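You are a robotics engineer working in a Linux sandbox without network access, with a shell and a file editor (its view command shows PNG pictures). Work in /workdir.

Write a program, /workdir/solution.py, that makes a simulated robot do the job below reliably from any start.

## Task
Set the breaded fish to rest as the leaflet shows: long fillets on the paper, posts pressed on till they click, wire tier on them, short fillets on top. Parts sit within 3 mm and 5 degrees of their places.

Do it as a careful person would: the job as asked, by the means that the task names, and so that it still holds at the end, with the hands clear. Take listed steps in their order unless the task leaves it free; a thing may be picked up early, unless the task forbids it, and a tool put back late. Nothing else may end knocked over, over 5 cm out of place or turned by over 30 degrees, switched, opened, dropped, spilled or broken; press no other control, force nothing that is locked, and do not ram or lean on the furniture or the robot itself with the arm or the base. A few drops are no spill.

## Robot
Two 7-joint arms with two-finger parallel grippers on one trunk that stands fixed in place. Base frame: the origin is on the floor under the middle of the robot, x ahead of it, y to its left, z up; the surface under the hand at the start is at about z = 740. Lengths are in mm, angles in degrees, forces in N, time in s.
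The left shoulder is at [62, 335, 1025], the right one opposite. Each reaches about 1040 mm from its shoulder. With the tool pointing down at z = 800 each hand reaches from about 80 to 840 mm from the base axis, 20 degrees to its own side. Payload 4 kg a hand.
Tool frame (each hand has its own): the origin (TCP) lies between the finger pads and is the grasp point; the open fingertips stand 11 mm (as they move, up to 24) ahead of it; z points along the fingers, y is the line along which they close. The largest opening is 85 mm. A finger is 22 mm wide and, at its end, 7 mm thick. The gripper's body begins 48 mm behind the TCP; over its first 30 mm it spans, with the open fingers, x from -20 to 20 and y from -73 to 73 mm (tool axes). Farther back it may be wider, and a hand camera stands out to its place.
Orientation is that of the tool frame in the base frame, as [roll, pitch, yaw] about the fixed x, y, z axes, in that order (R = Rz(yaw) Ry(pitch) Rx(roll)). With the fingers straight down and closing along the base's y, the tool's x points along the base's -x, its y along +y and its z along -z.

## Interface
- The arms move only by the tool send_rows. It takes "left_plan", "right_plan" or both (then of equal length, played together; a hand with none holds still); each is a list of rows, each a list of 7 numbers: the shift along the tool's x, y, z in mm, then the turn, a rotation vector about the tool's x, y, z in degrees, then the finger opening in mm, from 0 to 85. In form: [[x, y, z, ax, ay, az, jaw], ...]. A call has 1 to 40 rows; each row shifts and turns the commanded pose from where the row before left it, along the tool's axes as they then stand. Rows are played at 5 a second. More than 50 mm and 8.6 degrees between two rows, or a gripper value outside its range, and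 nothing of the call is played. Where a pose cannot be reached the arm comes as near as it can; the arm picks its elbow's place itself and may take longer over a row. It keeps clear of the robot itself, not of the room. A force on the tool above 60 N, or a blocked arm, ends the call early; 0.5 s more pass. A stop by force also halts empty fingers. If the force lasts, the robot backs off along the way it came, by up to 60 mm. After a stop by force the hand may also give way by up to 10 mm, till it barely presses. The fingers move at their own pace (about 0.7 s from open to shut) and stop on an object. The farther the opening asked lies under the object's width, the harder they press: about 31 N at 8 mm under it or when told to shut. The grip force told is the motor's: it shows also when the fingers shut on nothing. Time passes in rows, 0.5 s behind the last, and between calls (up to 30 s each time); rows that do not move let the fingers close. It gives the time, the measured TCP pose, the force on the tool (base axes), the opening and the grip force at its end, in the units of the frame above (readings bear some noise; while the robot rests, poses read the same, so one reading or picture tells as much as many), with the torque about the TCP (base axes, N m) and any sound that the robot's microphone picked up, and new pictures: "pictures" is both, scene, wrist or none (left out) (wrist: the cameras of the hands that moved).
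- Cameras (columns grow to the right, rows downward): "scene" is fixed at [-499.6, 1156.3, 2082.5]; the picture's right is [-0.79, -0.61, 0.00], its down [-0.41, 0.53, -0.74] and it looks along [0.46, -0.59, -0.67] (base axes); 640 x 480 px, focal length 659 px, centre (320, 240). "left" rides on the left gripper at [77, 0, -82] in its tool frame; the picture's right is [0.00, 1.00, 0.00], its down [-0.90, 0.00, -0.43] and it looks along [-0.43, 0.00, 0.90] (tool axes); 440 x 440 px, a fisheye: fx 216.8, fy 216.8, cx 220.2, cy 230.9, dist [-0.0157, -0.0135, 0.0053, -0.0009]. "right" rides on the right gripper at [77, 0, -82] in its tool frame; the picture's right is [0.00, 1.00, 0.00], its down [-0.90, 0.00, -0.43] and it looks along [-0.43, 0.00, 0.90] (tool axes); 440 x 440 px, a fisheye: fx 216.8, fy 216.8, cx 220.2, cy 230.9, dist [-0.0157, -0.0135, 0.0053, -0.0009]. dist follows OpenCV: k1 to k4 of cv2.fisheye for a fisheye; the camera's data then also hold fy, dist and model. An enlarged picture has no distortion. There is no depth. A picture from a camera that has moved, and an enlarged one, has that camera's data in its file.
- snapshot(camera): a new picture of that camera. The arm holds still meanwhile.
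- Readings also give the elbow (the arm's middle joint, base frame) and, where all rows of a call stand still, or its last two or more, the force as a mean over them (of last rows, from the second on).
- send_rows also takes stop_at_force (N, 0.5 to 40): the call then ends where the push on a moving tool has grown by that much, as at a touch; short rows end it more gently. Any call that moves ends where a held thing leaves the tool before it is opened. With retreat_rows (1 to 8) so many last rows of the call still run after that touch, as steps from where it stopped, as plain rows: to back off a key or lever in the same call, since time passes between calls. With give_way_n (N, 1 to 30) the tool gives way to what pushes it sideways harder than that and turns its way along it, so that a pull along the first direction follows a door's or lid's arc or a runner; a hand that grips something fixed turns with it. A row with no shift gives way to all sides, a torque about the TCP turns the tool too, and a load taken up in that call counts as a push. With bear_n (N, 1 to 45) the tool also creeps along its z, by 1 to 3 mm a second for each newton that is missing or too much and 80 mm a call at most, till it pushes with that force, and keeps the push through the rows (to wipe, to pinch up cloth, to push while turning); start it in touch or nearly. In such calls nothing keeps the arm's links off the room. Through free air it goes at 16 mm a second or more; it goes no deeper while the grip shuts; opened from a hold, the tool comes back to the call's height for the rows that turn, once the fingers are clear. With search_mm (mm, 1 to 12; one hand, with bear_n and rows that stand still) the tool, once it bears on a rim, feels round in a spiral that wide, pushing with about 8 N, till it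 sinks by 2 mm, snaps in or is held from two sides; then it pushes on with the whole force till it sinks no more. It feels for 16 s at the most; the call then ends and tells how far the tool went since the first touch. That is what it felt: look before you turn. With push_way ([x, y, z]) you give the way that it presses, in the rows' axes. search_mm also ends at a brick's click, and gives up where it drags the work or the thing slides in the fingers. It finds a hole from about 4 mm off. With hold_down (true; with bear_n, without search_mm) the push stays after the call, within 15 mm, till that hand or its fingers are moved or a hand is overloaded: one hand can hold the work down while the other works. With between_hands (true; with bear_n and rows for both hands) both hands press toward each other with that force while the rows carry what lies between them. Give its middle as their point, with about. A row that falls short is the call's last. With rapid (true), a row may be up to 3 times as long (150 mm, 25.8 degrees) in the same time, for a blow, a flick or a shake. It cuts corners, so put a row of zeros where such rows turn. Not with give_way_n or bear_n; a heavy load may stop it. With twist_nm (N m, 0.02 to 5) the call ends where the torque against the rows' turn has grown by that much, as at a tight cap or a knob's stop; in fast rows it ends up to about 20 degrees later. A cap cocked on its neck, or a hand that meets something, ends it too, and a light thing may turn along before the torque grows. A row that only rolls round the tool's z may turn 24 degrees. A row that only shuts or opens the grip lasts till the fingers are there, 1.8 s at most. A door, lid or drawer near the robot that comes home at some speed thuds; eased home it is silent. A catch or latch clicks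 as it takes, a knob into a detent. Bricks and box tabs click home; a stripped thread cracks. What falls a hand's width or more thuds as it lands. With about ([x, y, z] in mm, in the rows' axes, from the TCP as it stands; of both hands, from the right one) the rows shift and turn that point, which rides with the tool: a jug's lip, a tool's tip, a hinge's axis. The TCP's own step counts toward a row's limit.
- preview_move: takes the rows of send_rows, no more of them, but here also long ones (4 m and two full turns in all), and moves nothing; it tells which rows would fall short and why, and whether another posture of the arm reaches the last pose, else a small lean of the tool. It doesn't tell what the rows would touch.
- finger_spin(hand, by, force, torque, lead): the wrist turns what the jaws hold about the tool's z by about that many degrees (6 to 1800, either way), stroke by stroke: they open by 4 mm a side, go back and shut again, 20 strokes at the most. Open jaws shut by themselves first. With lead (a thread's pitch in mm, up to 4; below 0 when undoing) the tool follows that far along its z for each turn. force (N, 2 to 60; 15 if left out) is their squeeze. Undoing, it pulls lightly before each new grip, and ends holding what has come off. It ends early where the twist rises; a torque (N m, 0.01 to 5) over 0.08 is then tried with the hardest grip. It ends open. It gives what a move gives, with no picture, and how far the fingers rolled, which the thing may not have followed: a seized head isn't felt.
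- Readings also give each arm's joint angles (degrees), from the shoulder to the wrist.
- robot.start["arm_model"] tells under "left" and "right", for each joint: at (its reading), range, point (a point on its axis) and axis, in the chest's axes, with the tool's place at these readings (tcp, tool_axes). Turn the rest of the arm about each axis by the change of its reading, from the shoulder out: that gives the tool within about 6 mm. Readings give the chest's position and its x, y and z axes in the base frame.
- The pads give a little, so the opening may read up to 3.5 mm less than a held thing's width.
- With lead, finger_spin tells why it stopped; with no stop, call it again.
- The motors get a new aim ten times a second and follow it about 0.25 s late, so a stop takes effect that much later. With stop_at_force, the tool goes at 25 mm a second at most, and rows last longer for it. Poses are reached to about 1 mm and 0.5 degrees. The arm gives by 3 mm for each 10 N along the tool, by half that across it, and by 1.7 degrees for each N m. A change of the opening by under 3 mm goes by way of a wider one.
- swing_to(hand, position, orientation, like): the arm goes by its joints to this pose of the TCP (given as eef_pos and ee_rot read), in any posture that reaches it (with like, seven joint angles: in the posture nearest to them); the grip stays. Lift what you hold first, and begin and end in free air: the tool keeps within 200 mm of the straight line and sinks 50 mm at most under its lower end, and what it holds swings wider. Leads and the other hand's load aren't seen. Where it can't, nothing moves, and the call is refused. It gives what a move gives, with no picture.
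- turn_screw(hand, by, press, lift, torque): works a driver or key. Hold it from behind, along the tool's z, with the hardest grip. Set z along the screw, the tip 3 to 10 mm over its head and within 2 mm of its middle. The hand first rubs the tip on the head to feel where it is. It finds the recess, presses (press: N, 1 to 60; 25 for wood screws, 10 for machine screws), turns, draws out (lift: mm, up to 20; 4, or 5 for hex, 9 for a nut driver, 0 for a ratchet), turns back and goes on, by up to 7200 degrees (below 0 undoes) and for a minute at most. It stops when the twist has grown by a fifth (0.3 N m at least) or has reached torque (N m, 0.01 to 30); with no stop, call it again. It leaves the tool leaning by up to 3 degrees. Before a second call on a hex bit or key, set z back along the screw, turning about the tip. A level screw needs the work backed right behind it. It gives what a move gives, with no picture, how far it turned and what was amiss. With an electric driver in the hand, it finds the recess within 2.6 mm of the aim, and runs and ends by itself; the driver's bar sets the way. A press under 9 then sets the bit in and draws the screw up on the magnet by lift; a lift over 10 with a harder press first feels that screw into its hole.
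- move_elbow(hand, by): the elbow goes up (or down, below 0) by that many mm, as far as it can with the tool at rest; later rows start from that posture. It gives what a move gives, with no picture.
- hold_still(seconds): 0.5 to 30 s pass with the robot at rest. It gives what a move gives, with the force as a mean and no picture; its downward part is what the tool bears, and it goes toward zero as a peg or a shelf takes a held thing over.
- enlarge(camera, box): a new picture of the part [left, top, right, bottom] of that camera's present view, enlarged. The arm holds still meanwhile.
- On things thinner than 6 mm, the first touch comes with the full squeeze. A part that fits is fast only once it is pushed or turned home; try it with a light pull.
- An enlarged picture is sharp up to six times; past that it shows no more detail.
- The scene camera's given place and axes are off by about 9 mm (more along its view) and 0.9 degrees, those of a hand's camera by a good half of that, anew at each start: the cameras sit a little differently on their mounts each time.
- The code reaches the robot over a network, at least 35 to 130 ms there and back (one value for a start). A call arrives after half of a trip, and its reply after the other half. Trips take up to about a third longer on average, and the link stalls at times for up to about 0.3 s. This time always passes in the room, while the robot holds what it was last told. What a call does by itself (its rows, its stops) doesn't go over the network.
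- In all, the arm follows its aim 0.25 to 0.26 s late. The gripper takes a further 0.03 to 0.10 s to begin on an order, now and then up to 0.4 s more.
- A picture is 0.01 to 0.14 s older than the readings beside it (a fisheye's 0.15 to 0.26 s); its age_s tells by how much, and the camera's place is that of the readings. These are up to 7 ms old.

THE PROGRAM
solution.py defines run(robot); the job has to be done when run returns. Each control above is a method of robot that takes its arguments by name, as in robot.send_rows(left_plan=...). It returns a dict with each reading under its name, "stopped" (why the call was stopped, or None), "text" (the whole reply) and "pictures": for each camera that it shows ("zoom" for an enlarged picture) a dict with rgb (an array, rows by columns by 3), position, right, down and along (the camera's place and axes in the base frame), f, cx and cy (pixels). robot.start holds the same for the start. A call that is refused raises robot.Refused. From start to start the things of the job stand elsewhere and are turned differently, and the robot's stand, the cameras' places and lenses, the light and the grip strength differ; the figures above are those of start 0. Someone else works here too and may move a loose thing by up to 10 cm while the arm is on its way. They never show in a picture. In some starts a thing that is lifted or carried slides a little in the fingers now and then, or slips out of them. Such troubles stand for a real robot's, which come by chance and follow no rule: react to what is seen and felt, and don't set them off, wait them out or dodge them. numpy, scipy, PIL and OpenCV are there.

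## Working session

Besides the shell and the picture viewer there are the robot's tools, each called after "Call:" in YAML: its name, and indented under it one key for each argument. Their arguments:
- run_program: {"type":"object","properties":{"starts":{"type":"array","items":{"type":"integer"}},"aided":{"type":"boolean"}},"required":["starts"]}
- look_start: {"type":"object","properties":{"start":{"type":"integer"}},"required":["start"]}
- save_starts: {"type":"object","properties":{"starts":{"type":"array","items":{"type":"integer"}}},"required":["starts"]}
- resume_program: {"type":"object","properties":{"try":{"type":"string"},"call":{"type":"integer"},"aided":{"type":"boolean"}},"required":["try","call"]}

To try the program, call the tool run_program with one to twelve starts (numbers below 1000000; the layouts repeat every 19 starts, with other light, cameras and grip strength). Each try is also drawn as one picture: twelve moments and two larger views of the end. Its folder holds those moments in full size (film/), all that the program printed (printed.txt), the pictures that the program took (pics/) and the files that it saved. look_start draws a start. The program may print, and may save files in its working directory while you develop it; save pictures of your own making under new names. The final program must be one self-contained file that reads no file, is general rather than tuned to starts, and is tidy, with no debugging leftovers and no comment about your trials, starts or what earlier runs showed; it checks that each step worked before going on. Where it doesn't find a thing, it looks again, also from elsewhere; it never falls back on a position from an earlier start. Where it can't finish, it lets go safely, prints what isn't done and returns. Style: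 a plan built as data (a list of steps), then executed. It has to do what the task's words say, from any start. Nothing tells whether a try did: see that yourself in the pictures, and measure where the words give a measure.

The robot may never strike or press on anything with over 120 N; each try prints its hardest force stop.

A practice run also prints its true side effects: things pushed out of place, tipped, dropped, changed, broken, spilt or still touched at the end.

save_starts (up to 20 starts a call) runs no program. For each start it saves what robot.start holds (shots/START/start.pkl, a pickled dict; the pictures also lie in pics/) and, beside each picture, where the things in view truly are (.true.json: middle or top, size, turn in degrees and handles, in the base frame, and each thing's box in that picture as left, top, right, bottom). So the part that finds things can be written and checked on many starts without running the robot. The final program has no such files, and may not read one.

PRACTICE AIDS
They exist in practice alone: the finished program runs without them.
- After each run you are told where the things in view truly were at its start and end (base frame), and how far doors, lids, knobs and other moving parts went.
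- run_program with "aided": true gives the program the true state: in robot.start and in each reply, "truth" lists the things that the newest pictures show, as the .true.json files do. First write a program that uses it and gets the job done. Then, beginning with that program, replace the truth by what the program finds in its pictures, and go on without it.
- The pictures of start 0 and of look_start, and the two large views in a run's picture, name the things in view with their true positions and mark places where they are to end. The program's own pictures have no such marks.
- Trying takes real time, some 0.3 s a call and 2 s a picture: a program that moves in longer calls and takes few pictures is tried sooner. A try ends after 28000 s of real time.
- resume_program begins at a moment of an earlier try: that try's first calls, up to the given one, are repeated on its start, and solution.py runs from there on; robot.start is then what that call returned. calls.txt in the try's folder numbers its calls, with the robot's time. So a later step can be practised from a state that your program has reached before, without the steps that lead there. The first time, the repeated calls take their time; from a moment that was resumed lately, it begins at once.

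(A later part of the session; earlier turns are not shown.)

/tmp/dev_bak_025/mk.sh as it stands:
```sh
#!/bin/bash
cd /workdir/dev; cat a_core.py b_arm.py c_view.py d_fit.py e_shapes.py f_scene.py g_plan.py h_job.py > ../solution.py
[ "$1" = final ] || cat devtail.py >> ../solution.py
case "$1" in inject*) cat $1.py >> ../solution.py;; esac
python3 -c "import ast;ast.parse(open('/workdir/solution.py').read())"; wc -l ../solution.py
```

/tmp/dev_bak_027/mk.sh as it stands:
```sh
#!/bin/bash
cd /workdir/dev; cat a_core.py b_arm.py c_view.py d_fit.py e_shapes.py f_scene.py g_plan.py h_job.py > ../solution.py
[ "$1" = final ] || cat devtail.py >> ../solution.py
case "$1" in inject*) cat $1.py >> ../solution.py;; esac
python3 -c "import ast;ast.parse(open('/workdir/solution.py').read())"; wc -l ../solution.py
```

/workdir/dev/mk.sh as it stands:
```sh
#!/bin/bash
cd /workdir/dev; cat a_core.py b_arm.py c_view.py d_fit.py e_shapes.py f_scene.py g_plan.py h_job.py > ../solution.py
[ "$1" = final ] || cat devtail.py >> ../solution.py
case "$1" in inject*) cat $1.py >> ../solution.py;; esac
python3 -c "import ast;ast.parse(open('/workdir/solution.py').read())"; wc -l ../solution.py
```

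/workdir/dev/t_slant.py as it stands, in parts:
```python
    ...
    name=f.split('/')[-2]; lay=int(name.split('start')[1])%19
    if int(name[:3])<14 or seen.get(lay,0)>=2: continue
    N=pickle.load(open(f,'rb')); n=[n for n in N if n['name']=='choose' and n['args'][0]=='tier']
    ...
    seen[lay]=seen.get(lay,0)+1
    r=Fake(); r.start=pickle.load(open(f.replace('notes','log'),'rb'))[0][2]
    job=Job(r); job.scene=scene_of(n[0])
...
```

Call:
resume_program:
  try: "037_start328"
  call: 347

```text
start 328: the program ran to its end; ended at 1042 s after 245 calls; force stops 0; side effects: none; picture: runs/040_start328/film.png
truly, at the start (base frame, mm): lined resting pan middle [428.0, 110.0, 750.0], turned -86.0 degrees; upper wire tier middle [444.0, 482.0, 769.0], turned -1.0 degrees; long breaded fillet middle [526.0, -148.0, 762.0], turned -87.0 degrees; long breaded fillet middle [518.0, -216.0, 762.0], turned 88.0 degrees; long breaded fillet middle [526.0, -284.0, 762.0], turned -92.0 degrees; long breaded fillet middle [518.0, -352.0, 762.0], turned 93.0 degrees; short breaded fillet middle [379.0, -148.0, 762.0], turned -87.0 degrees; short breaded fillet middle [356.0, -375.0, 762.0], turned -72.0 degrees; short breaded fillet middle [379.0, -284.0, 762.0], turned -92.0 degrees; short breaded fillet middle [508.0, -445.0, 750.0], turned -144.0 degrees; rack post middle [275.0, 103.0, 776.0], turned 50.0 degrees; rack post middle [655.0, 426.0, 776.0], turned -26.0 degrees; rack post middle [647.0, 358.0, 776.0], turned 93.0 degrees; rack post middle [502.0, 358.0, 784.0], turned -49.0 degrees; black dredging tray middle [460.0, -250.0, 756.0], turned -90.0 degrees; resting stand leaflet middle [806.0, -7.0, 873.0], turned -77.0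 degrees
truly, at the end (base frame, mm): lined resting pan middle [428.0, 110.0, 750.0], turned -86.0 degrees; upper wire tier middle [427.0, 109.0, 824.0], turned 94.0 degrees; long breaded fillet middle [427.0, 140.0, 757.0], turned -85.0 degrees; long breaded fillet middle [436.0, 19.0, 757.0], turned -85.0 degrees; long breaded fillet middle [431.0, 81.0, 757.0], turned -85.0 degrees; long breaded fillet middle [422.0, 200.0, 757.0], turned -86.0 degrees; short breaded fillet middle [379.0, -148.0, 762.0], turned -87.0 degrees; short breaded fillet middle [356.0, -375.0, 762.0], turned -72.0 degrees; short breaded fillet middle [379.0, -284.0, 762.0], turned -92.0 degrees; rack post middle [335.0, 243.0, 783.0], turned 55.0 degrees; rack post middle [356.0, -36.0, 783.0], turned -81.0 degrees; rack post middle [522.0, -23.0, 783.0], turned 53.0 degrees; rack post middle [500.0, 256.0, 783.0], turned -60.0 degrees; white drying board middle [443.0, 447.0, 750.0], turned -91.0 degrees; black dredging tray middle [460.0, -250.0, 756.0], turned -90.0 degrees; resting stand leaflet middle [806.0, -7.0, 873.0], turned -77.0 degrees
SWING at [452. 357. 914.] slant 20
  width 17.8 0.16401219466856726
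set the wire tier on the posts: the tier swung down in the fingers
SWING at [426. 152. 914.] slant 20
  width 17.9 0.17
set the wire tier on the posts: the tier swung down in the fingers
True
```

```bash
cd /workdir/dev; export OMP_NUM_THREADS=1 OPENBLAS_NUM_THREADS=1; sed -i "s#r.start=pickle.load(open(f.replace('notes','log'),'rb'))\[0\]\[2\]#r.start=START#; s#^seen={}#seen={}; START=pickle.load(open('/workdir/runs/037_start309/log.pkl','rb'))[0][2]#; s#>=2: continue#>=1: continue#" t_slant.py; timeout 400 python3 -u t_slant.py | sort -n; ./mk.sh final; awk 'length>120' ../solution.py | wc -l; diff solution_035.py ../solution.py; cp ../solution.py solution_041.py
```

```text
0 016_start95 left ['n3 slant 20 room 24 zmax 995', 'n3 slant 3 room 24 zmax 913']
1 026_start248 left ['n3 slant 20 room 15 zmax 995', 'n3 slant 3 room 24 zmax 913']
2 033_start306 left ['n3 slant 20 room 32 zmax 996', 'n3 slant 3 room 33 zmax 913']
3 024_start250 left ['n3 slant 20 room 6 zmax 995', 'n3 slant 3 room 6 zmax 914']
4 020_start232 left ['n3 slant 20 room 27 zmax 995', 'n3 slant 3 room 38 zmax 914']
5 037_start328 left ['n3 slant 20 room 24 zmax 995', 'n3 slant 3 room 24 zmax 913']
6 026_start272 left ['n3 slant 20 room 27 zmax 995', 'n3 slant 3 room 16 zmax 914']
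7 026_start273 left ['n3 slant 20 room 24 zmax 995', 'n3 slant 3 room 39 zmax 913']
8 016_start103 left ['n3 slant 20 room 20 zmax 995', 'n3 slant 3 room 20 zmax 914']
10 034_start295 left ['n3 slant 20 room 2 zmax 995', 'n3 slant 3 room 34 zmax 914']
11 019_start220 left ['n3 slant 20 room 24 zmax 995', 'n3 slant 3 room 33 zmax 913']
12 024_start240 left ['n3 slant 20 room 18 zmax 996', 'n3 slant 5 room 30 zmax 923']
13 033_start298 left ['n3 slant 20 room 32 zmax 995', 'n3 slant 3 room 21 zmax 913']
14 024_start242 left ['n3 slant 20 room 18 zmax 995', 'n3 slant 3 room 24 zmax 914']
15 034_start300 left ['n3 slant 20 room 22 zmax 995', 'n3 slant 3 room 29 zmax 913']
16 034_start263 left ['n3 slant 20 room 30 zmax 995', 'n3 slant 3 room 19 zmax 912']
17 024_start245 left ['n3 slant 20 room 24 zmax 996', 'n3 slant 3 room 24 zmax 914']
18 024_start246 left ['n3 slant 20 room 31 zmax 995', 'n3 slant 3 room 20 zmax 913']
1900 ../solution.py
0
190a191,194
>     def squeeze(self):
>         return self.readings[self.side + "_finger_force"]
> 
>     @property
1278a1283
> FIRM, SLANT = 23.5, 20.0  # fingers that press less firmly carry the tier aslant, which shortens its lever
1300a1306,1311
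>     @property
>     def swung(self):
>         """Of the tier: whether its handle has prised the fingers apart, or its far end has come to rest."""
>         lever = apart(self.arm.pose @ self.load, self.arm.pose) / 1000.0
>         return not self.gone and (self.arm.width > TIER.width + 1.3 or self.arm.torque < 1.7 * lever)
> 
1304a1316,1319
>     def slanted(self, pose):
>         """The tool's pose, turned about the held handle till the tier slopes down from it."""
>         return pose @ self.dip(SLANT + np.degrees(np.arcsin((pose @ self.handles[0])[2, 0])))
> 
1348c1363,1367
<         upright = ends if tier else [lifted(shift(*end[:3, 3]) @ pointing(yaw_of(end))) for end in ends]
---
>         styles = {0.0: (ends, ends)}  # by their cost: the ends of the way, and its middle before it is drawn in
>         if not tier:
>             styles[0.1] = ends, [lifted(shift(*end[:3, 3]) @ pointing(yaw_of(end))) for end in ends]
>         elif arm.squeeze < FIRM:
>             styles[-1.0] = 2 * [[lifted(held.slanted(end)) for end in ends]]
1350c1369,1370
<         for share, (extra, middles) in itertools.product((0.0, 0.25, 0.5, 0.8), ((0.0, ends), (0.1, upright))):
---
>         for share, extra in sorted(itertools.product((0.0, 0.25, 0.5, 0.8), styles), key=sum):
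>             ends, middles = styles[extra]
1743c1763
<         """Where the tier has swung down, roll the hand after it till the pads lie flat, and lift it level again."""
---
>         """Where the tier has swung down, roll the hand after it till the pads lie flat, and lift it again."""
1745,1746c1765,1766
<         arm, level, far = held.arm, held.arm.aim, held.handles[1] @ shift(z=-36.0)
<         while swings < 3 and not held.gone and (arm.width > TIER.width + 1.3 or arm.torque < 0.25):
---
>         arm, before, far = held.arm, held.arm.aim, held.handles[1] @ shift(z=-36.0)
>         while swings < 3 and held.swung:
1753,1754c1773,1774
<             backed_off = shift(*(1.3 * ((arm.aim - level) @ far)[:2, 3]), 15.0) @ level
<             arm.move(backed_off, level, pace=8.0, load=far)
---
>             backed_off = shift(*(1.3 * ((arm.aim - before) @ far)[:2, 3]), 15.0) @ before
>             arm.move(backed_off, before, pace=8.0, load=far)
```

Call:
run_program:
  starts: [328,91,234,106,230,340,341,342,343,344,345,346]

```text
start 328: the program ran to its end; ended at 814 s after 458 calls; force stops 0; side effects: none; picture: runs/041_start328/film.png
truly, at the start (base frame, mm): lined resting pan middle [428.0, 110.0, 750.0], turned -86.0 degrees; upper wire tier middle [444.0, 482.0, 769.0], turned -1.0 degrees; long breaded fillet middle [526.0, -148.0, 762.0], turned -87.0 degrees; long breaded fillet middle [518.0, -216.0, 762.0], turned 88.0 degrees; long breaded fillet middle [526.0, -284.0, 762.0], turned -92.0 degrees; long breaded fillet middle [518.0, -352.0, 762.0], turned 93.0 degrees; short breaded fillet middle [379.0, -148.0, 762.0], turned -87.0 degrees; short breaded fillet middle [356.0, -375.0, 762.0], turned -72.0 degrees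; short breaded fillet middle [379.0, -284.0, 762.0], turned -92.0 degrees; short breaded fillet middle [508.0, -445.0, 750.0], turned -144.0 degrees; rack post middle [275.0, 103.0, 776.0], turned 50.0 degrees; rack post middle [655.0, 426.0, 776.0], turned -26.0 degrees; rack post middle [647.0, 358.0, 776.0], turned 93.0 degrees; rack post middle [502.0, 358.0, 784.0], turned -49.0 degrees; black dredging tray middle [460.0, -250.0, 756.0], turned -90.0 degrees; resting stand leaflet middle [806.0, -7.0, 873.0], turned -77.0 degrees
truly, at the end (base frame, mm): lined resting pan middle [428.0, 110.0, 750.0], turned -86.0 degrees; upper wire tier middle [428.0, 109.0, 824.0], turned 94.0 degrees; long breaded fillet middle [426.0, 140.0, 757.0], turned -85.0 degrees; long breaded fillet middle [434.0, 19.0, 757.0], turned -85.0 degrees; long breaded fillet middle [429.0, 80.0, 757.0], turned -85.0 degrees; long breaded fillet middle [421.0, 200.0, 757.0], turned -85.0 degrees; short breaded fillet middle [421.0, 199.0, 819.0], turned -86.0 degrees; short breaded fillet middle [436.0, 20.0, 819.0], turned -85.0 degrees; short breaded fillet middle [431.0, 80.0, 819.0], turned -85.0 degrees; short breaded fillet middle [425.0, 139.0, 819.0], turned -85.0 degrees; rack post middle [335.0, 243.0, 783.0], turned 55.0 degrees; rack post middle [356.0, -36.0, 783.0], turned -81.0 degrees; rack post middle [522.0, -23.0, 783.0], turned 52.0 degrees; rack post middle [500.0, 256.0, 783.0], turned -60.0 degrees; white drying board middle [443.0, 447.0, 750.0], turned -91.0 degrees; black dredging tray middle [460.0, -250.0, 756.0], turned -90.0 degrees
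The fish is set to rest.

start 91: the program ran to its end; ended at 963 s after 521 calls; force stops 0; side effects: none; picture: runs/041_start91/film.png
truly, at the start (base frame, mm): lined resting pan middle [594.0, 155.0, 750.0], turned -88.0 degrees; upper wire tier middle [621.0, 577.0, 769.0], turned 153.0 degrees; long breaded fillet middle [626.0, -98.0, 762.0], turned -87.0 degrees; long breaded fillet middle [641.0, -166.0, 762.0], turned -83.0 degrees; long breaded fillet middle [592.0, -399.0, 750.0], turned 91.0 degrees; long breaded fillet middle [638.0, -299.0, 762.0], turned -94.0 degrees; short breaded fillet middle [422.0, -104.0, 762.0], turned 5.0 degrees; short breaded fillet middle [392.0, 44.0, 750.0], turned 62.0 degrees; short breaded fillet middle [473.0, -216.0, 762.0], turned -61.0 degrees; short breaded fillet middle [449.0, -392.0, 750.0], turned 127.0 degrees; rack post middle [368.0, 417.0, 776.0], turned 121.0 degrees; rack post middle [739.0, 319.0, 776.0], turned 171.0 degrees; rack post middle [407.0, 273.0, 776.0], turned 94.0 degrees; rack post middle [380.0, 346.0, 776.0], turned -42.0 degrees; black dredging tray middle [560.0, -200.0, 756.0], turned -90.0 degrees; white drying board middle [567.0, 504.0, 750.0], turned -93.0 degrees
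truly, at the end (base frame, mm): lined resting pan middle [594.0, 155.0, 750.0], turned -88.0 degrees; upper wire tier middle [594.0, 155.0, 824.0], turned 93.0 degrees; long breaded fillet middle [591.0, 246.0, 757.0], turned -87.0 degrees; long breaded fillet middle [596.0, 125.0, 757.0], turned -87.0 degrees; long breaded fillet middle [599.0, 65.0, 757.0], turned -88.0 degrees; long breaded fillet middle [593.0, 185.0, 757.0], turned -87.0 degrees; short breaded fillet middle [598.0, 64.0, 819.0], turned -88.0 degrees; short breaded fillet middle [590.0, 246.0, 819.0], turned -88.0 degrees; short breaded fillet middle [595.0, 126.0, 819.0], turned -88.0 degrees; short breaded fillet middle [592.0, 185.0, 819.0], turned -87.0 degrees; rack post middle [517.0, 11.0, 783.0], turned 78.0 degrees; rack post middle [671.0, 298.0, 783.0], turned 173.0 degrees; rack post middle [505.0, 291.0, 783.0], turned 96.0 degrees; rack post middle [683.0, 18.0, 783.0], turned -67.0 degrees; white drying board middle [567.0, 504.0, 750.0], turned -93.0 degrees; black dredging tray middle [560.0, -200.0, 756.0], turned -90.0 degrees
lay long fillet 2 on the paper: the right arm was stopped: stopped in row 7 (right hand): the held thing left the tool; the commanded pose is now the measured one
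The fish is set to rest.

start 234: the program ran to its end; ended at 836 s after 473 calls; force stops 0; side effects: none; picture: runs/041_start234/film.png
truly, at the start (base frame, mm): lined resting pan middle [515.0, 155.0, 750.0], turned -90.0 degrees; upper wire tier middle [544.0, 594.0, 769.0], turned -110.0 degrees; long breaded fillet middle [626.0, -107.0, 762.0], turned -143.0 degrees; long breaded fillet middle [408.0, -379.0, 750.0], turned 83.0 degrees; long breaded fillet middle [576.0, -234.0, 762.0], turned -92.0 degrees; long breaded fillet middle [568.0, -302.0, 762.0], turned 93.0 degrees; short breaded fillet middle [429.0, -98.0, 762.0], turned -87.0 degrees; short breaded fillet middle [421.0, -166.0, 762.0], turned 88.0 degrees; short breaded fillet middle [429.0, -234.0, 762.0], turned -92.0 degrees; short breaded fillet middle [421.0, -302.0, 762.0], turned 93.0 degrees; rack post middle [689.0, 254.0, 776.0], turned 54.0 degrees; rack post middle [366.0, 205.0, 776.0], turned 46.0 degrees; rack post middle [702.0, 176.0, 776.0], turned 128.0 degrees; rack post middle [365.0, 388.0, 784.0], turned 97.0 degrees; black dredging tray middle [510.0, -200.0, 756.0], turned -90.0 degrees; resting stand leaflet middle [854.0, 146.0, 873.0], turned -83.0 degrees
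truly, at the end (base frame, mm): lined resting pan middle [515.0, 155.0, 750.0], turned -90.0 degrees; upper wire tier middle [515.0, 156.0, 824.0], turned -90.0 degrees; long breaded fillet middle [516.0, 244.0, 757.0], turned -90.0 degrees; long breaded fillet middle [516.0, 65.0, 757.0], turned -90.0 degrees; long breaded fillet middle [516.0, 186.0, 757.0], turned -89.0 degrees; long breaded fillet middle [515.0, 125.0, 757.0], turned -90.0 degrees; short breaded fillet middle [515.0, 246.0, 819.0], turned -90.0 degrees; short breaded fillet middle [516.0, 125.0, 819.0], turned -90.0 degrees; short breaded fillet middle [515.0, 66.0, 819.0], turned -89.0 degrees; short breaded fillet middle [515.0, 185.0, 819.0], turned -90.0 degrees; rack post middle [598.0, 295.0, 783.0], turned 55.0 degrees; rack post middle [432.0, 295.0, 783.0], turned 61.0 degrees; rack post middle [598.0, 15.0, 783.0], turned 113.0 degrees; rack post middle [432.0, 15.0, 783.0], turned 52.0 degrees; white drying board middle [517.0, 492.0, 750.0], turned -92.0 degrees; black dredging tray middle [510.0, -200.0, 756.0], turned -90.0 degrees
The fish is set to rest.

start 106: the program ran to its end; ended at 817 s after 457 calls; force stops 0; side effects: none; picture: runs/041_start106/film.png
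truly, at the start (base frame, mm): lined resting pan middle [565.0, 5.0, 750.0], turned -90.0 degrees; upper wire tier middle [538.0, 418.0, 769.0], turned -177.0 degrees; long breaded fillet middle [626.0, -248.0, 762.0], turned -87.0 degrees; long breaded fillet middle [618.0, -316.0, 762.0], turned 88.0 degrees; long breaded fillet middle [626.0, -384.0, 762.0], turned -92.0 degrees; long breaded fillet middle [625.0, -467.0, 762.0], turned 92.0 degrees; short breaded fillet middle [452.0, -258.0, 762.0], turned 67.0 degrees; short breaded fillet middle [394.0, -128.0, 750.0], turned 36.0 degrees; short breaded fillet middle [443.0, -547.0, 750.0], turned 127.0 degrees; short breaded fillet middle [471.0, -452.0, 762.0], turned 93.0 degrees; rack post middle [401.0, 153.0, 776.0], turned 15.0 degrees; rack post middle [427.0, -22.0, 776.0], turned 79.0 degrees; rack post middle [741.0, 173.0, 776.0], turned 168.0 degrees; rack post middle [476.0, 292.0, 784.0], turned -152.0 degrees; black dredging tray middle [560.0, -350.0, 756.0], turned -90.0 degrees
truly, at the end (base frame, mm): lined resting pan middle [565.0, 5.0, 750.0], turned -90.0 degrees; upper wire tier middle [564.0, 6.0, 824.0], turned -90.0 degrees; long breaded fillet middle [566.0, 96.0, 757.0], turned -90.0 degrees; long breaded fillet middle [565.0, 36.0, 757.0], turned -91.0 degrees; long breaded fillet middle [564.0, -24.0, 757.0], turned -90.0 degrees; long breaded fillet middle [566.0, -85.0, 757.0], turned -90.0 degrees; short breaded fillet middle [564.0, 35.0, 819.0], turned -90.0 degrees; short breaded fillet middle [565.0, -84.0, 819.0], turned -90.0 degrees; short breaded fillet middle [565.0, -24.0, 819.0], turned -91.0 degrees; short breaded fillet middle [565.0, 95.0, 819.0],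 turned -90.0 degrees; rack post middle [482.0, 145.0, 783.0], turned 15.0 degrees; rack post middle [648.0, -135.0, 783.0], turned 65.0 degrees; rack post middle [648.0, 145.0, 783.0], turned 168.0 degrees; rack post middle [482.0, -135.0, 783.0], turned 163.0 degrees; black dredging tray middle [560.0, -350.0, 756.0], turned -90.0 degrees; white drying board middle [586.0, 353.0, 750.0], turned -88.0 degrees
The fish is set to rest.

start 230: the program ran to its end; ended at 1022 s after 593 calls; force stops 0; side effects: none; picture: runs/041_start230/film.png
truly, at the start (base frame, mm): lined resting pan middle [515.0, 55.0, 750.0], turned -90.0 degrees; upper wire tier middle [486.0, 516.0, 769.0], turned 49.0 degrees; long breaded fillet middle [576.0, -198.0, 762.0], turned -87.0 degrees; long breaded fillet middle [568.0, -266.0, 762.0], turned 88.0 degrees; long breaded fillet middle [455.0, -487.0, 750.0], turned 75.0 degrees; long breaded fillet middle [642.0, -376.0, 762.0], turned 16.0 degrees; short breaded fillet middle [429.0, -198.0, 762.0], turned -87.0 degrees; short breaded fillet middle [656.0, -82.0, 750.0], turned -177.0 degrees; short breaded fillet middle [429.0, -334.0, 762.0], turned -92.0 degrees; short breaded fillet middle [421.0, -402.0, 762.0], turned 93.0 degrees; rack post middle [695.0, 238.0, 776.0], turned -159.0 degrees; rack post middle [684.0, 121.0, 776.0], turned 80.0 degrees; rack post middle [384.0, 84.0, 776.0], turned -14.0 degrees; rack post middle [327.0, 214.0, 776.0], turned -168.0 degrees; black dredging tray middle [510.0, -300.0, 756.0], turned -90.0 degrees
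truly, at the end (base frame, mm): lined resting pan middle [515.0, 55.0, 750.0], turned -90.0 degrees; upper wire tier middle [514.0, 56.0, 824.0], turned 90.0 degrees; long breaded fillet middle [515.0, 145.0, 757.0], turned -90.0 degrees; long breaded fillet middle [514.0, 85.0, 757.0], turned -90.0 degrees; long breaded fillet middle [516.0, -35.0, 757.0], turned -90.0 degrees; long breaded fillet middle [516.0, 26.0, 757.0], turned -90.0 degrees; short breaded fillet middle [515.0, 26.0, 819.0], turned -90.0 degrees; short breaded fillet middle [515.0, -34.0, 819.0], turned -90.0 degrees; short breaded fillet middle [514.0, 86.0, 819.0], turned -90.0 degrees; short breaded fillet middle [515.0, 146.0, 819.0], turned -90.0 degrees; rack post middle [598.0, 195.0, 783.0], turned -159.0 degrees; rack post middle [598.0, -85.0, 783.0], turned 65.0 degrees; rack post middle [432.0, -85.0, 783.0], turned -29.0 degrees; rack post middle [432.0, 195.0, 783.0], turned 177.0 degrees; black dredging tray middle [510.0, -300.0, 756.0], turned -90.0 degrees; white drying board middle [505.0, 390.0, 750.0], turned -90.0 degrees
The fish is set to rest.

start 340: the program ran to its end; ended at 917 s after 502 calls; force stops 0; side effects: none; picture: runs/041_start340/film.png
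truly, at the start (base frame, mm): lined resting pan middle [566.0, 53.0, 750.0], turned -92.0 degrees; upper wire tier middle [613.0, 484.0, 769.0], turned -30.0 degrees; long breaded fillet middle [645.0, -203.0, 762.0], turned -88.0 degrees; long breaded fillet middle [618.0, -266.0, 762.0], turned 88.0 degrees; long breaded fillet middle [626.0, -334.0, 762.0], turned -92.0 degrees; long breaded fillet middle [679.0, -480.0, 750.0], turned -93.0 degrees; short breaded fillet middle [479.0, -198.0, 762.0], turned -87.0 degrees; short breaded fillet middle [471.0, -266.0, 762.0], turned 88.0 degrees; short breaded fillet middle [369.0, -259.0, 750.0], turned -170.0 degrees; short breaded fillet middle [489.0, -419.0, 762.0], turned 109.0 degrees; rack post middle [383.0, 60.0, 776.0], turned -120.0 degrees; rack post middle [735.0, 223.0, 776.0], turned 13.0 degrees; rack post middle [722.0, -13.0, 776.0], turned -47.0 degrees; rack post middle [529.0, 227.0, 762.0], turned -20.0 degrees; black dredging tray middle [560.0, -300.0, 756.0], turned -90.0 degrees; white drying board middle [564.0, 405.0, 750.0], turned -85.0 degrees
truly, at the end (base frame, mm): lined resting pan middle [566.0, 53.0, 750.0], turned -92.0 degrees; upper wire tier middle [564.0, 53.0, 824.0], turned -92.0 degrees; long breaded fillet middle [566.0, 83.0, 757.0], turned -91.0 degrees; long breaded fillet middle [566.0, 22.0, 757.0], turned -92.0 degrees; long breaded fillet middle [569.0, 144.0, 757.0], turned -91.0 degrees; long breaded fillet middle [564.0, -37.0, 757.0], turned -91.0 degrees; short breaded fillet middle [568.0, 144.0, 819.0], turned -92.0 degrees; short breaded fillet middle [566.0, 82.0, 819.0], turned -92.0 degrees; short breaded fillet middle [563.0, -37.0, 819.0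], turned -92.0 degrees; short breaded fillet middle [564.0, 23.0, 819.0], turned -92.0 degrees; rack post middle [487.0, 195.0, 783.0], turned -121.0 degrees; rack post middle [479.0, -85.0, 783.0], turned -18.0 degrees; rack post middle [645.0, -89.0, 783.0], turned -48.0 degrees; rack post middle [653.0, 191.0, 783.0], turned 37.0 degrees; black dredging tray middle [560.0, -300.0, 756.0], turned -90.0 degrees; white drying board middle [564.0, 405.0, 750.0], turned -85.0 degrees
The fish is set to rest.

start 341: the program ran to its end; ended at 846 s after 462 calls; force stops 0; side effects: none; picture: runs/041_start341/film.png
truly, at the start (base frame, mm): lined resting pan middle [560.0, 101.0, 750.0], turned -93.0 degrees; upper wire tier middle [543.0, 519.0, 769.0], turned 39.0 degrees; long breaded fillet middle [576.0, -148.0, 762.0], turned -87.0 degrees; long breaded fillet middle [568.0, -216.0, 762.0], turned 88.0 degrees; long breaded fillet middle [576.0, -284.0, 762.0], turned -92.0 degrees; long breaded fillet middle [568.0, -352.0, 762.0], turned 93.0 degrees; short breaded fillet middle [399.0, -166.0, 762.0], turned -37.0 degrees; short breaded fillet middle [417.0, -267.0, 762.0], turned 112.0 degrees; short breaded fillet middle [484.0, -453.0, 750.0], turned 173.0 degrees; short breaded fillet middle [421.0, -352.0, 762.0], turned 93.0 degrees; rack post middle [633.0, 314.0, 784.0], turned 108.0 degrees; rack post middle [342.0, 257.0, 776.0], turned -30.0 degrees; rack post middle [465.0, 321.0, 784.0], turned -43.0 degrees; rack post middle [363.0, 197.0, 776.0], turned -46.0 degrees; black dredging tray middle [510.0, -250.0, 756.0], turned -90.0 degrees; resting stand leaflet middle [843.0, 80.0, 873.0], turned -83.0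 degrees
truly, at the end (base frame, mm): lined resting pan middle [560.0, 101.0, 750.0], turned -93.0 degrees; upper wire tier middle [559.0, 101.0, 824.0], turned 87.0 degrees; long breaded fillet middle [564.0, 191.0, 757.0], turned -93.0 degrees; long breaded fillet middle [559.0, 72.0, 757.0], turned -92.0 degrees; long breaded fillet middle [561.0, 132.0, 757.0], turned -92.0 degrees; long breaded fillet middle [555.0, 11.0, 757.0], turned -93.0 degrees; short breaded fillet middle [564.0, 191.0, 819.0], turned -93.0 degrees; short breaded fillet middle [556.0, 11.0, 819.0], turned -93.0 degrees; short breaded fillet middle [562.0, 131.0, 819.0], turned -93.0 degrees; short breaded fillet middle [559.0, 71.0, 819.0], turned -93.0 degrees; rack post middle [650.0, 236.0, 783.0], turned 106.0 degrees; rack post middle [470.0, -34.0, 783.0], turned -63.0 degrees; rack post middle [484.0, 245.0, 783.0], turned -46.0 degrees; rack post middle [635.0, -43.0, 783.0], turned -78.0 degrees; white drying board middle [519.0, 440.0, 750.0], turned -92.0 degrees; black dredging tray middle [510.0, -250.0, 756.0], turned -90.0 degrees
The fish is set to rest.

start 342: the program ran to its end; ended at 1206 s after 638 calls; force stops 0; side effects: none; picture: runs/041_start342/film.png
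truly, at the start (base frame, mm): lined resting pan middle [465.0, 55.0, 750.0], turned -90.0 degrees; upper wire tier middle [440.0, 467.0, 769.0], turned 79.0 degrees; long breaded fillet middle [526.0, -198.0, 762.0], turned -87.0 degrees; long breaded fillet middle [518.0, -266.0, 762.0], turned 88.0 degrees; long breaded fillet middle [549.0, -483.0, 750.0], turned 77.0 degrees; long breaded fillet middle [506.0, -366.0, 762.0], turned 91.0 degrees; short breaded fillet middle [298.0, -116.0, 750.0], turned -64.0 degrees; short breaded fillet middle [371.0, -266.0, 762.0], turned 88.0 degrees; short breaded fillet middle [379.0, -334.0, 762.0], turned -92.0 degrees; short breaded fillet middle [355.0, -422.0, 762.0], turned 103.0 degrees; rack post middle [264.0, 334.0, 776.0], turned -131.0 degrees; rack post middle [282.0, -51.0, 776.0], turned 117.0 degrees; rack post middle [333.0, 161.0, 776.0], turned -170.0 degrees; rack post middle [611.0, 199.0, 776.0], turned -102.0 degrees; black dredging tray middle [460.0, -300.0, 756.0], turned -90.0 degrees; white drying board middle [465.0, 384.0, 750.0], turned -87.0 degrees
truly, at the end (base frame, mm): lined resting pan middle [465.0, 55.0, 750.0], turned -90.0 degrees; upper wire tier middle [465.0, 55.0, 824.0], turned 90.0 degrees; long breaded fillet middle [466.0, 85.0, 757.0], turned -90.0 degrees; long breaded fillet middle [465.0, 25.0, 757.0], turned -90.0 degrees; long breaded fillet middle [466.0, -36.0, 757.0], turned -90.0 degrees; long breaded fillet middle [466.0, 146.0, 757.0], turned -90.0 degrees; short breaded fillet middle [465.0, 25.0, 819.0], turned -90.0 degrees; short breaded fillet middle [465.0, 145.0, 819.0], turned -90.0 degrees; short breaded fillet middle [465.0, 86.0, 819.0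], turned -90.0 degrees; short breaded fillet middle [465.0, -35.0, 819.0], turned -90.0 degrees; rack post middle [382.0, -85.0, 783.0], turned 168.0 degrees; rack post middle [548.0, -85.0, 783.0], turned 88.0 degrees; rack post middle [382.0, 195.0, 783.0], turned -170.0 degrees; rack post middle [548.0, 195.0, 783.0], turned -103.0 degrees; black dredging tray middle [460.0, -300.0, 756.0], turned -90.0 degrees; white drying board middle [465.0, 384.0, 750.0], turned -87.0 degrees
lay long fillet 3 on the paper: the fingers did not close on a long fillet
The fish is set to rest.

start 343: the program ran to its end; ended at 764 s after 427 calls; force stops 0; side effects: none; picture: runs/041_start343/film.png
truly, at the start (base frame, mm): lined resting pan middle [615.0, 155.0, 750.0], turned -90.0 degrees; upper wire tier middle [646.0, 574.0, 769.0], turned 16.0 degrees; long breaded fillet middle [690.0, -84.0, 762.0], turned 76.0 degrees; long breaded fillet middle [668.0, -166.0, 762.0], turned 88.0 degrees; long breaded fillet middle [676.0, -234.0, 762.0], turned -92.0 degrees; long breaded fillet middle [668.0, -302.0, 762.0], turned 93.0 degrees; short breaded fillet middle [451.0, 3.0, 750.0], turned 135.0 degrees; short breaded fillet middle [521.0, -166.0, 762.0], turned 88.0 degrees; short breaded fillet middle [529.0, -234.0, 762.0], turned -92.0 degrees; short breaded fillet middle [521.0, -302.0, 762.0], turned 93.0 degrees; rack post middle [440.0, 153.0, 776.0], turned 116.0 degrees; rack post middle [531.0, 391.0, 784.0], turned -17.0 degrees; rack post middle [454.0, 379.0, 784.0], turned -51.0 degrees; rack post middle [780.0, 216.0, 776.0], turned 157.0 degrees; black dredging tray middle [610.0, -200.0, 756.0], turned -90.0 degrees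; white drying board middle [607.0, 483.0, 750.0], turned -89.0 degrees
truly, at the end (base frame, mm): lined resting pan middle [615.0, 155.0, 750.0], turned -90.0 degrees; upper wire tier middle [615.0, 156.0, 824.0], turned -90.0 degrees; long breaded fillet middle [616.0, 65.0, 757.0], turned -90.0 degrees; long breaded fillet middle [615.0, 246.0, 757.0], turned -89.0 degrees; long breaded fillet middle [615.0, 186.0, 757.0], turned -90.0 degrees; long breaded fillet middle [616.0, 125.0, 757.0], turned -90.0 degrees; short breaded fillet middle [614.0, 246.0, 819.0], turned -89.0 degrees; short breaded fillet middle [615.0, 185.0, 819.0], turned -89.0 degrees; short breaded fillet middle [615.0, 66.0, 819.0], turned -89.0 degrees; short breaded fillet middle [615.0, 125.0, 819.0], turned -90.0 degrees; rack post middle [532.0, 15.0, 783.0], turned 101.0 degrees; rack post middle [698.0, 295.0, 783.0], turned -32.0 degrees; rack post middle [532.0, 295.0, 783.0], turned -66.0 degrees; rack post middle [698.0, 15.0, 783.0], turned 147.0 degrees; white drying board middle [607.0, 483.0, 750.0], turned -89.0 degrees; black dredging tray middle [610.0, -200.0, 756.0], turned -90.0 degrees
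The fish is set to rest.

start 344: the program ran to its end; ended at 1023 s after 578 calls; force stops 0; side effects: none; picture: runs/041_start344/film.png
truly, at the start (base frame, mm): lined resting pan middle [515.0, 55.0, 750.0], turned -90.0 degrees; upper wire tier middle [486.0, 516.0, 769.0], turned 49.0 degrees; long breaded fillet middle [576.0, -198.0, 762.0], turned -87.0 degrees; long breaded fillet middle [568.0, -266.0, 762.0], turned 88.0 degrees; long breaded fillet middle [455.0, -487.0, 750.0], turned 75.0 degrees; long breaded fillet middle [642.0, -376.0, 762.0], turned 16.0 degrees; short breaded fillet middle [429.0, -198.0, 762.0], turned -87.0 degrees; short breaded fillet middle [656.0, -82.0, 750.0], turned -177.0 degrees; short breaded fillet middle [429.0, -334.0, 762.0], turned -92.0 degrees; short breaded fillet middle [421.0, -402.0, 762.0], turned 93.0 degrees; rack post middle [695.0, 238.0, 776.0], turned -159.0 degrees; rack post middle [684.0, 121.0, 776.0], turned 80.0 degrees; rack post middle [384.0, 84.0, 776.0], turned -14.0 degrees; rack post middle [327.0, 214.0, 776.0], turned -168.0 degrees; black dredging tray middle [510.0, -300.0, 756.0], turned -90.0 degrees; resting stand leaflet middle [848.0, -14.0, 873.0], turned -100.0 degrees
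truly, at the end (base frame, mm): lined resting pan middle [515.0, 55.0, 750.0], turned -90.0 degrees; upper wire tier middle [515.0, 56.0, 824.0], turned 90.0 degrees; long breaded fillet middle [514.0, 87.0, 757.0], turned -90.0 degrees; long breaded fillet middle [515.0, 145.0, 757.0], turned -90.0 degrees; long breaded fillet middle [515.0, -35.0, 757.0], turned -90.0 degrees; long breaded fillet middle [516.0, 24.0, 757.0], turned -90.0 degrees; short breaded fillet middle [515.0, 85.0, 819.0], turned -90.0 degrees; short breaded fillet middle [515.0, -35.0, 819.0], turned -90.0 degrees; short breaded fillet middle [515.0, 145.0, 819.0], turned -90.0 degrees; short breaded fillet middle [515.0, 25.0, 819.0], turned -90.0 degrees; rack post middle [598.0, 195.0, 783.0], turned -159.0 degrees; rack post middle [598.0, -85.0, 783.0], turned 65.0 degrees; rack post middle [432.0, -85.0, 783.0], turned -29.0 degrees; rack post middle [432.0, 195.0, 783.0], turned 177.0 degrees; black dredging tray middle [510.0, -300.0, 756.0], turned -90.0 degrees; white drying board middle [505.0, 390.0, 750.0], turned -90.0 degrees
The fish is set to rest.

start 345: the program ran to its end; ended at 901 s after 500 calls; force stops 0; side effects: none; picture: runs/041_start345/film.png
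truly, at the start (base frame, mm): lined resting pan middle [563.0, 61.0, 750.0], turned -92.0 degrees; upper wire tier middle [496.0, 446.0, 769.0], turned -10.0 degrees; long breaded fillet middle [576.0, -198.0, 762.0], turned -87.0 degrees; long breaded fillet middle [568.0, -266.0, 762.0], turned 88.0 degrees; long breaded fillet middle [576.0, -334.0, 762.0], turned -92.0 degrees; long breaded fillet middle [568.0, -402.0, 762.0], turned 93.0 degrees; short breaded fillet middle [334.0, -113.0, 750.0], turned -27.0 degrees; short breaded fillet middle [433.0, -176.0, 762.0], turned -63.0 degrees; short breaded fillet middle [397.0, -373.0, 762.0], turned 26.0 degrees; short breaded fillet middle [421.0, -498.0, 750.0], turned -60.0 degrees; rack post middle [388.0, 60.0, 776.0], turned -80.0 degrees; rack post middle [348.0, 286.0, 784.0], turned -142.0 degrees; rack post middle [451.0, 298.0, 784.0], turned 24.0 degrees; rack post middle [682.0, 301.0, 776.0], turned 155.0 degrees; black dredging tray middle [510.0, -300.0, 756.0], turned -90.0 degrees; white drying board middle [505.0, 390.0, 750.0], turned -90.0 degrees
truly, at the end (base frame, mm): lined resting pan middle [563.0, 61.0, 750.0], turned -92.0 degrees; upper wire tier middle [564.0, 62.0, 824.0], turned -92.0 degrees; long breaded fillet middle [560.0, 32.0, 757.0], turned -92.0 degrees; long breaded fillet middle [560.0, -29.0, 757.0], turned -93.0 degrees; long breaded fillet middle [566.0, 152.0, 757.0], turned -91.0 degrees; long breaded fillet middle [564.0, 91.0, 757.0], turned -92.0 degrees; short breaded fillet middle [567.0, 152.0, 819.0], turned -92.0 degrees; short breaded fillet middle [560.0, -28.0, 819.0], turned -92.0 degrees; short breaded fillet middle [564.0, 92.0, 819.0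], turned -93.0 degrees; short breaded fillet middle [563.0, 32.0, 819.0], turned -92.0 degrees; rack post middle [640.0, -82.0, 783.0], turned -113.0 degrees; rack post middle [474.0, -75.0, 783.0], turned -174.0 degrees; rack post middle [486.0, 205.0, 783.0], turned 6.0 degrees; rack post middle [652.0, 198.0, 783.0], turned 138.0 degrees; black dredging tray middle [510.0, -300.0, 756.0], turned -90.0 degrees; white drying board middle [505.0, 390.0, 750.0], turned -90.0 degrees
The fish is set to rest.

start 346: the program ran to its end; ended at 905 s after 481 calls; force stops 0; side effects: none; picture: runs/041_start346/film.png
truly, at the start (base frame, mm): lined resting pan middle [610.0, 115.0, 750.0], turned -89.0 degrees; upper wire tier middle [571.0, 537.0, 769.0], turned -81.0 degrees; long breaded fillet middle [635.0, -138.0, 762.0], turned -87.0 degrees; long breaded fillet middle [668.0, -216.0, 762.0], turned 88.0 degrees; long breaded fillet middle [676.0, -284.0, 762.0], turned -92.0 degrees; long breaded fillet middle [668.0, -352.0, 762.0], turned 93.0 degrees; short breaded fillet middle [422.0, 56.0, 750.0], turned -12.0 degrees; short breaded fillet middle [521.0, -216.0, 762.0], turned 88.0 degrees; short breaded fillet middle [529.0, -284.0, 762.0], turned -92.0 degrees; short breaded fillet middle [421.0, -70.0, 750.0], turned 5.0 degrees; rack post middle [735.0, 331.0, 784.0], turned -63.0 degrees; rack post middle [693.0, 318.0, 784.0], turned 169.0 degrees; rack post middle [748.0, 277.0, 776.0], turned 42.0 degrees; rack post middle [798.0, 330.0, 776.0], turned -68.0 degrees; black dredging tray middle [610.0, -250.0, 756.0], turned -90.0 degrees; white drying board middle [601.0, 457.0, 750.0], turned -91.0 degrees
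truly, at the end (base frame, mm): lined resting pan middle [611.0, 115.0, 750.0], turned -89.0 degrees; upper wire tier middle [611.0, 116.0, 824.0], turned -89.0 degrees; long breaded fillet middle [608.0, 205.0, 757.0], turned -89.0 degrees; long breaded fillet middle [613.0, 24.0, 757.0], turned -89.0 degrees; long breaded fillet middle [612.0, 86.0, 757.0], turned -88.0 degrees; long breaded fillet middle [610.0, 145.0, 757.0], turned -89.0 degrees; short breaded fillet middle [610.0, 145.0, 819.0], turned -89.0 degrees; short breaded fillet middle [611.0, 85.0, 819.0], turned -89.0 degrees; short breaded fillet middle [613.0, 27.0, 819.0], turned -89.0 degrees; short breaded fillet middle [609.0, 205.0, 819.0], turned -88.0 degrees; rack post middle [525.0, 254.0, 783.0], turned -77.0 degrees; rack post middle [691.0, 257.0, 783.0], turned 171.0 degrees; rack post middle [697.0, -23.0, 783.0], turned 12.0 degrees; rack post middle [531.0, -26.0, 783.0], turned -97.0 degrees; white drying board middle [601.0, 457.0, 750.0], turned -91.0 degrees; black dredging tray middle [611.0, -250.0, 756.0], turned -90.0 degrees
The fish is set to rest.
```

```bash
cd /workdir/dev; head -1 truth035.txt; cat t_truth.py; cat > truth041.txt <<'E'
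328:428 110 -86;428 109 94;426 140 -85;434 19 -85;429 80 -85;421 200 -85;421 199 -86;436 20 -85;431 80 -85;425 139 -85;335 243;356 -36;522 -23;500 256
91:594 155 -88;594 155 93;591 246 -87;596 125 -87;599 65 -88;593 185 -87;598 64 -88;590 246 -88;595 126 -88;592 185 -87;517 11;671 298;505 291;683 18
234:515 155 -90;515 156 -90;516 244 -90;516 65 -90;516 186 -89;515 125 -90;515 246 -90;516 125 -90;515 66 -89;515 185 -90;598 295;432 295;598 15;432 15
106:565 5 -90;564 6 -90;566 96 -90;565 36 -91;564 -24 -90;566 -85 -90;564 35 -90;565 -84 -90;565 -24 -91;565 95 -90;482 145;648 -135;648 145;482 -135
230:515 55 -90;514 56 90;515 145 -90;514 85 -90;516 -35 -90;516 26 -90;515 26 -90;515 -34 -90;514 86 -90;515 146 -90;598 195;598 -85;432 -85;432 195
340:566 53 -92;564 53 -92;566 83 -91;566 22 -92;569 144 -91;564 -37 -91;568 144 -92;566 82 -92;563 -37 -92;564 23 -92;487 195;479 -85;645 -89;653 191
341:560 101 -93;559 101 87;564 191 -93;559 72 -92;561 132 -92;555 11 -93;564 191 -93;556 11 -93;562 131 -93;559 71 -93;650 236;470 -34;484 245;635 -43
342:465 55 -90;465 55 90;466 85 -90;465 25 -90;466 -36 -90;466 146 -90;465 25 -90;465 145 -90;465 86 -90;465 -35 -90;382 -85;548 -85;382 195;548 195
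343:615 155 -90;615 156 -90;616 65 -90;615 246 -89;615 186 -90;616 125 -90;614 246 -89;615 185 -89;615 66 -89;615 125 -90;532 15;698 295;532 295;698 15
344:515 55 -90;515 56 90;514 87 -90;515 145 -90;515 -35 -90;516 24 -90;515 85 -90;515 -35 -90;515 145 -90;515 25 -90;598 195;598 -85;432 -85;432 195
345:563 61 -92;564 62 -92;560 32 -92;560 -29 -93;566 152 -91;564 91 -92;567 152 -92;560 -28 -92;564 92 -93;563 32 -92;640 -82;474 -75;486 205;652 198
346:611 115 -89;611 116 -89;608 205 -89;613 24 -89;612 86 -88;610 145 -89;610 145 -89;611 85 -89;613 27 -89;609 205 -88;525 254;691 257;697 -23;531 -26
E
python3 t_truth.py truth041.txt; cmp ../solution.py solution_041.py && echo unchanged
```

```text
316:468 71 -163;469 70 17;555 97 -163;496 80 -163;439 64 -163;383 45 -163;382 45 -163;555 98 -163;498 81 -163;440 62 -163;626 33;310 109;359 -49;577 192
"""End errors from the true places reported after a run (typed into a table)."""
import sys, numpy as np
def judge(name, text):
    rows=[[float(v) for v in part.split()] for part in text.split(';')]
    pan,tier,longs,shorts,posts=rows[0],rows[1],rows[2:6],rows[6:10],rows[10:14]
    def local(p,yaw):
        a=np.radians(yaw); d=np.array(p[:2])-pan[:2]
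        return np.array([d[0]*np.cos(a)+d[1]*np.sin(a),-d[0]*np.sin(a)+d[1]*np.cos(a)])
    wrap=lambda a:(a+180)%360-180
    best=None
    for yaw in pan[2]+np.linspace(-.5,.5,11):   # the pan's turn is told in whole degrees: take it from the posts
        e=sum(np.sum((np.abs(local(p,yaw))-[140,83])**2) for p in posts)
        if best is None or e<best[0]: best=(e,yaw)
    yaw=best[1]
    def layer(fs):
        l=sorted((local(f,yaw).tolist()+[wrap(f[2]-yaw)] for f in fs))
        return max(np.hypot(p[0]-s,p[1]) for p,s in zip(l,(-90,-30,30,90))),max(abs(p[2]) for p in l)
    t=np.linalg.norm(local(tier,yaw)),abs((tier[2]-yaw+90)%180-90)
    p=max(np.linalg.norm(np.abs(local(p,yaw))-[140,83]) for p in posts)
    print(name,'long %.1f mm %.1f deg'%layer(longs),'| short %.1f mm %.1f deg'%layer(shorts),'| tier %.1f mm %.1f deg'%t,'| posts %.1f mm'%p)
for line in open(sys.argv[1]):
    if line.strip(): judge(*line.split(':'))
328 long 1.6 mm 0.6 deg | short 1.1 mm 0.6 deg | tier 1.0 mm 0.4 deg | posts 0.5 mm
91 long 1.3 mm 0.6 deg | short 1.1 mm 0.6 deg | tier 0.0 mm 0.6 deg | posts 0.7 mm
234 long 1.4 mm 1.0 deg | short 1.0 mm 1.0 deg | tier 1.0 mm 0.0 deg | posts 0.0 mm
106 long 1.4 mm 1.0 deg | short 1.0 mm 1.0 deg | tier 1.4 mm 0.0 deg | posts 0.0 mm
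230 long 1.4 mm 0.0 deg | short 1.4 mm 0.0 deg | tier 1.4 mm 0.0 deg | posts 0.0 mm
340 long 1.3 mm 0.6 deg | short 1.3 mm 0.4 deg | tier 2.0 mm 0.4 deg | posts 0.4 mm
341 long 1.2 mm 1.0 deg | short 0.7 mm 0.0 deg | tier 1.0 mm 0.0 deg | posts 0.6 mm
342 long 1.4 mm 0.0 deg | short 1.0 mm 0.0 deg | tier 0.0 mm 0.0 deg | posts 0.0 mm
343 long 1.0 mm 1.0 deg | short 1.4 mm 1.0 deg | tier 1.0 mm 0.0 deg | posts 0.0 mm
344 long 2.2 mm 0.0 deg | short 0.0 mm 0.0 deg | tier 1.0 mm 0.0 deg | posts 0.0 mm
345 long 2.0 mm 1.4 deg | short 1.6 mm 0.6 deg | tier 1.4 mm 0.4 deg | posts 0.7 mm
346 long 1.1 mm 0.8 deg | short 2.0 mm 0.8 deg | tier 1.0 mm 0.2 deg | posts 0.8 mm
unchanged
```

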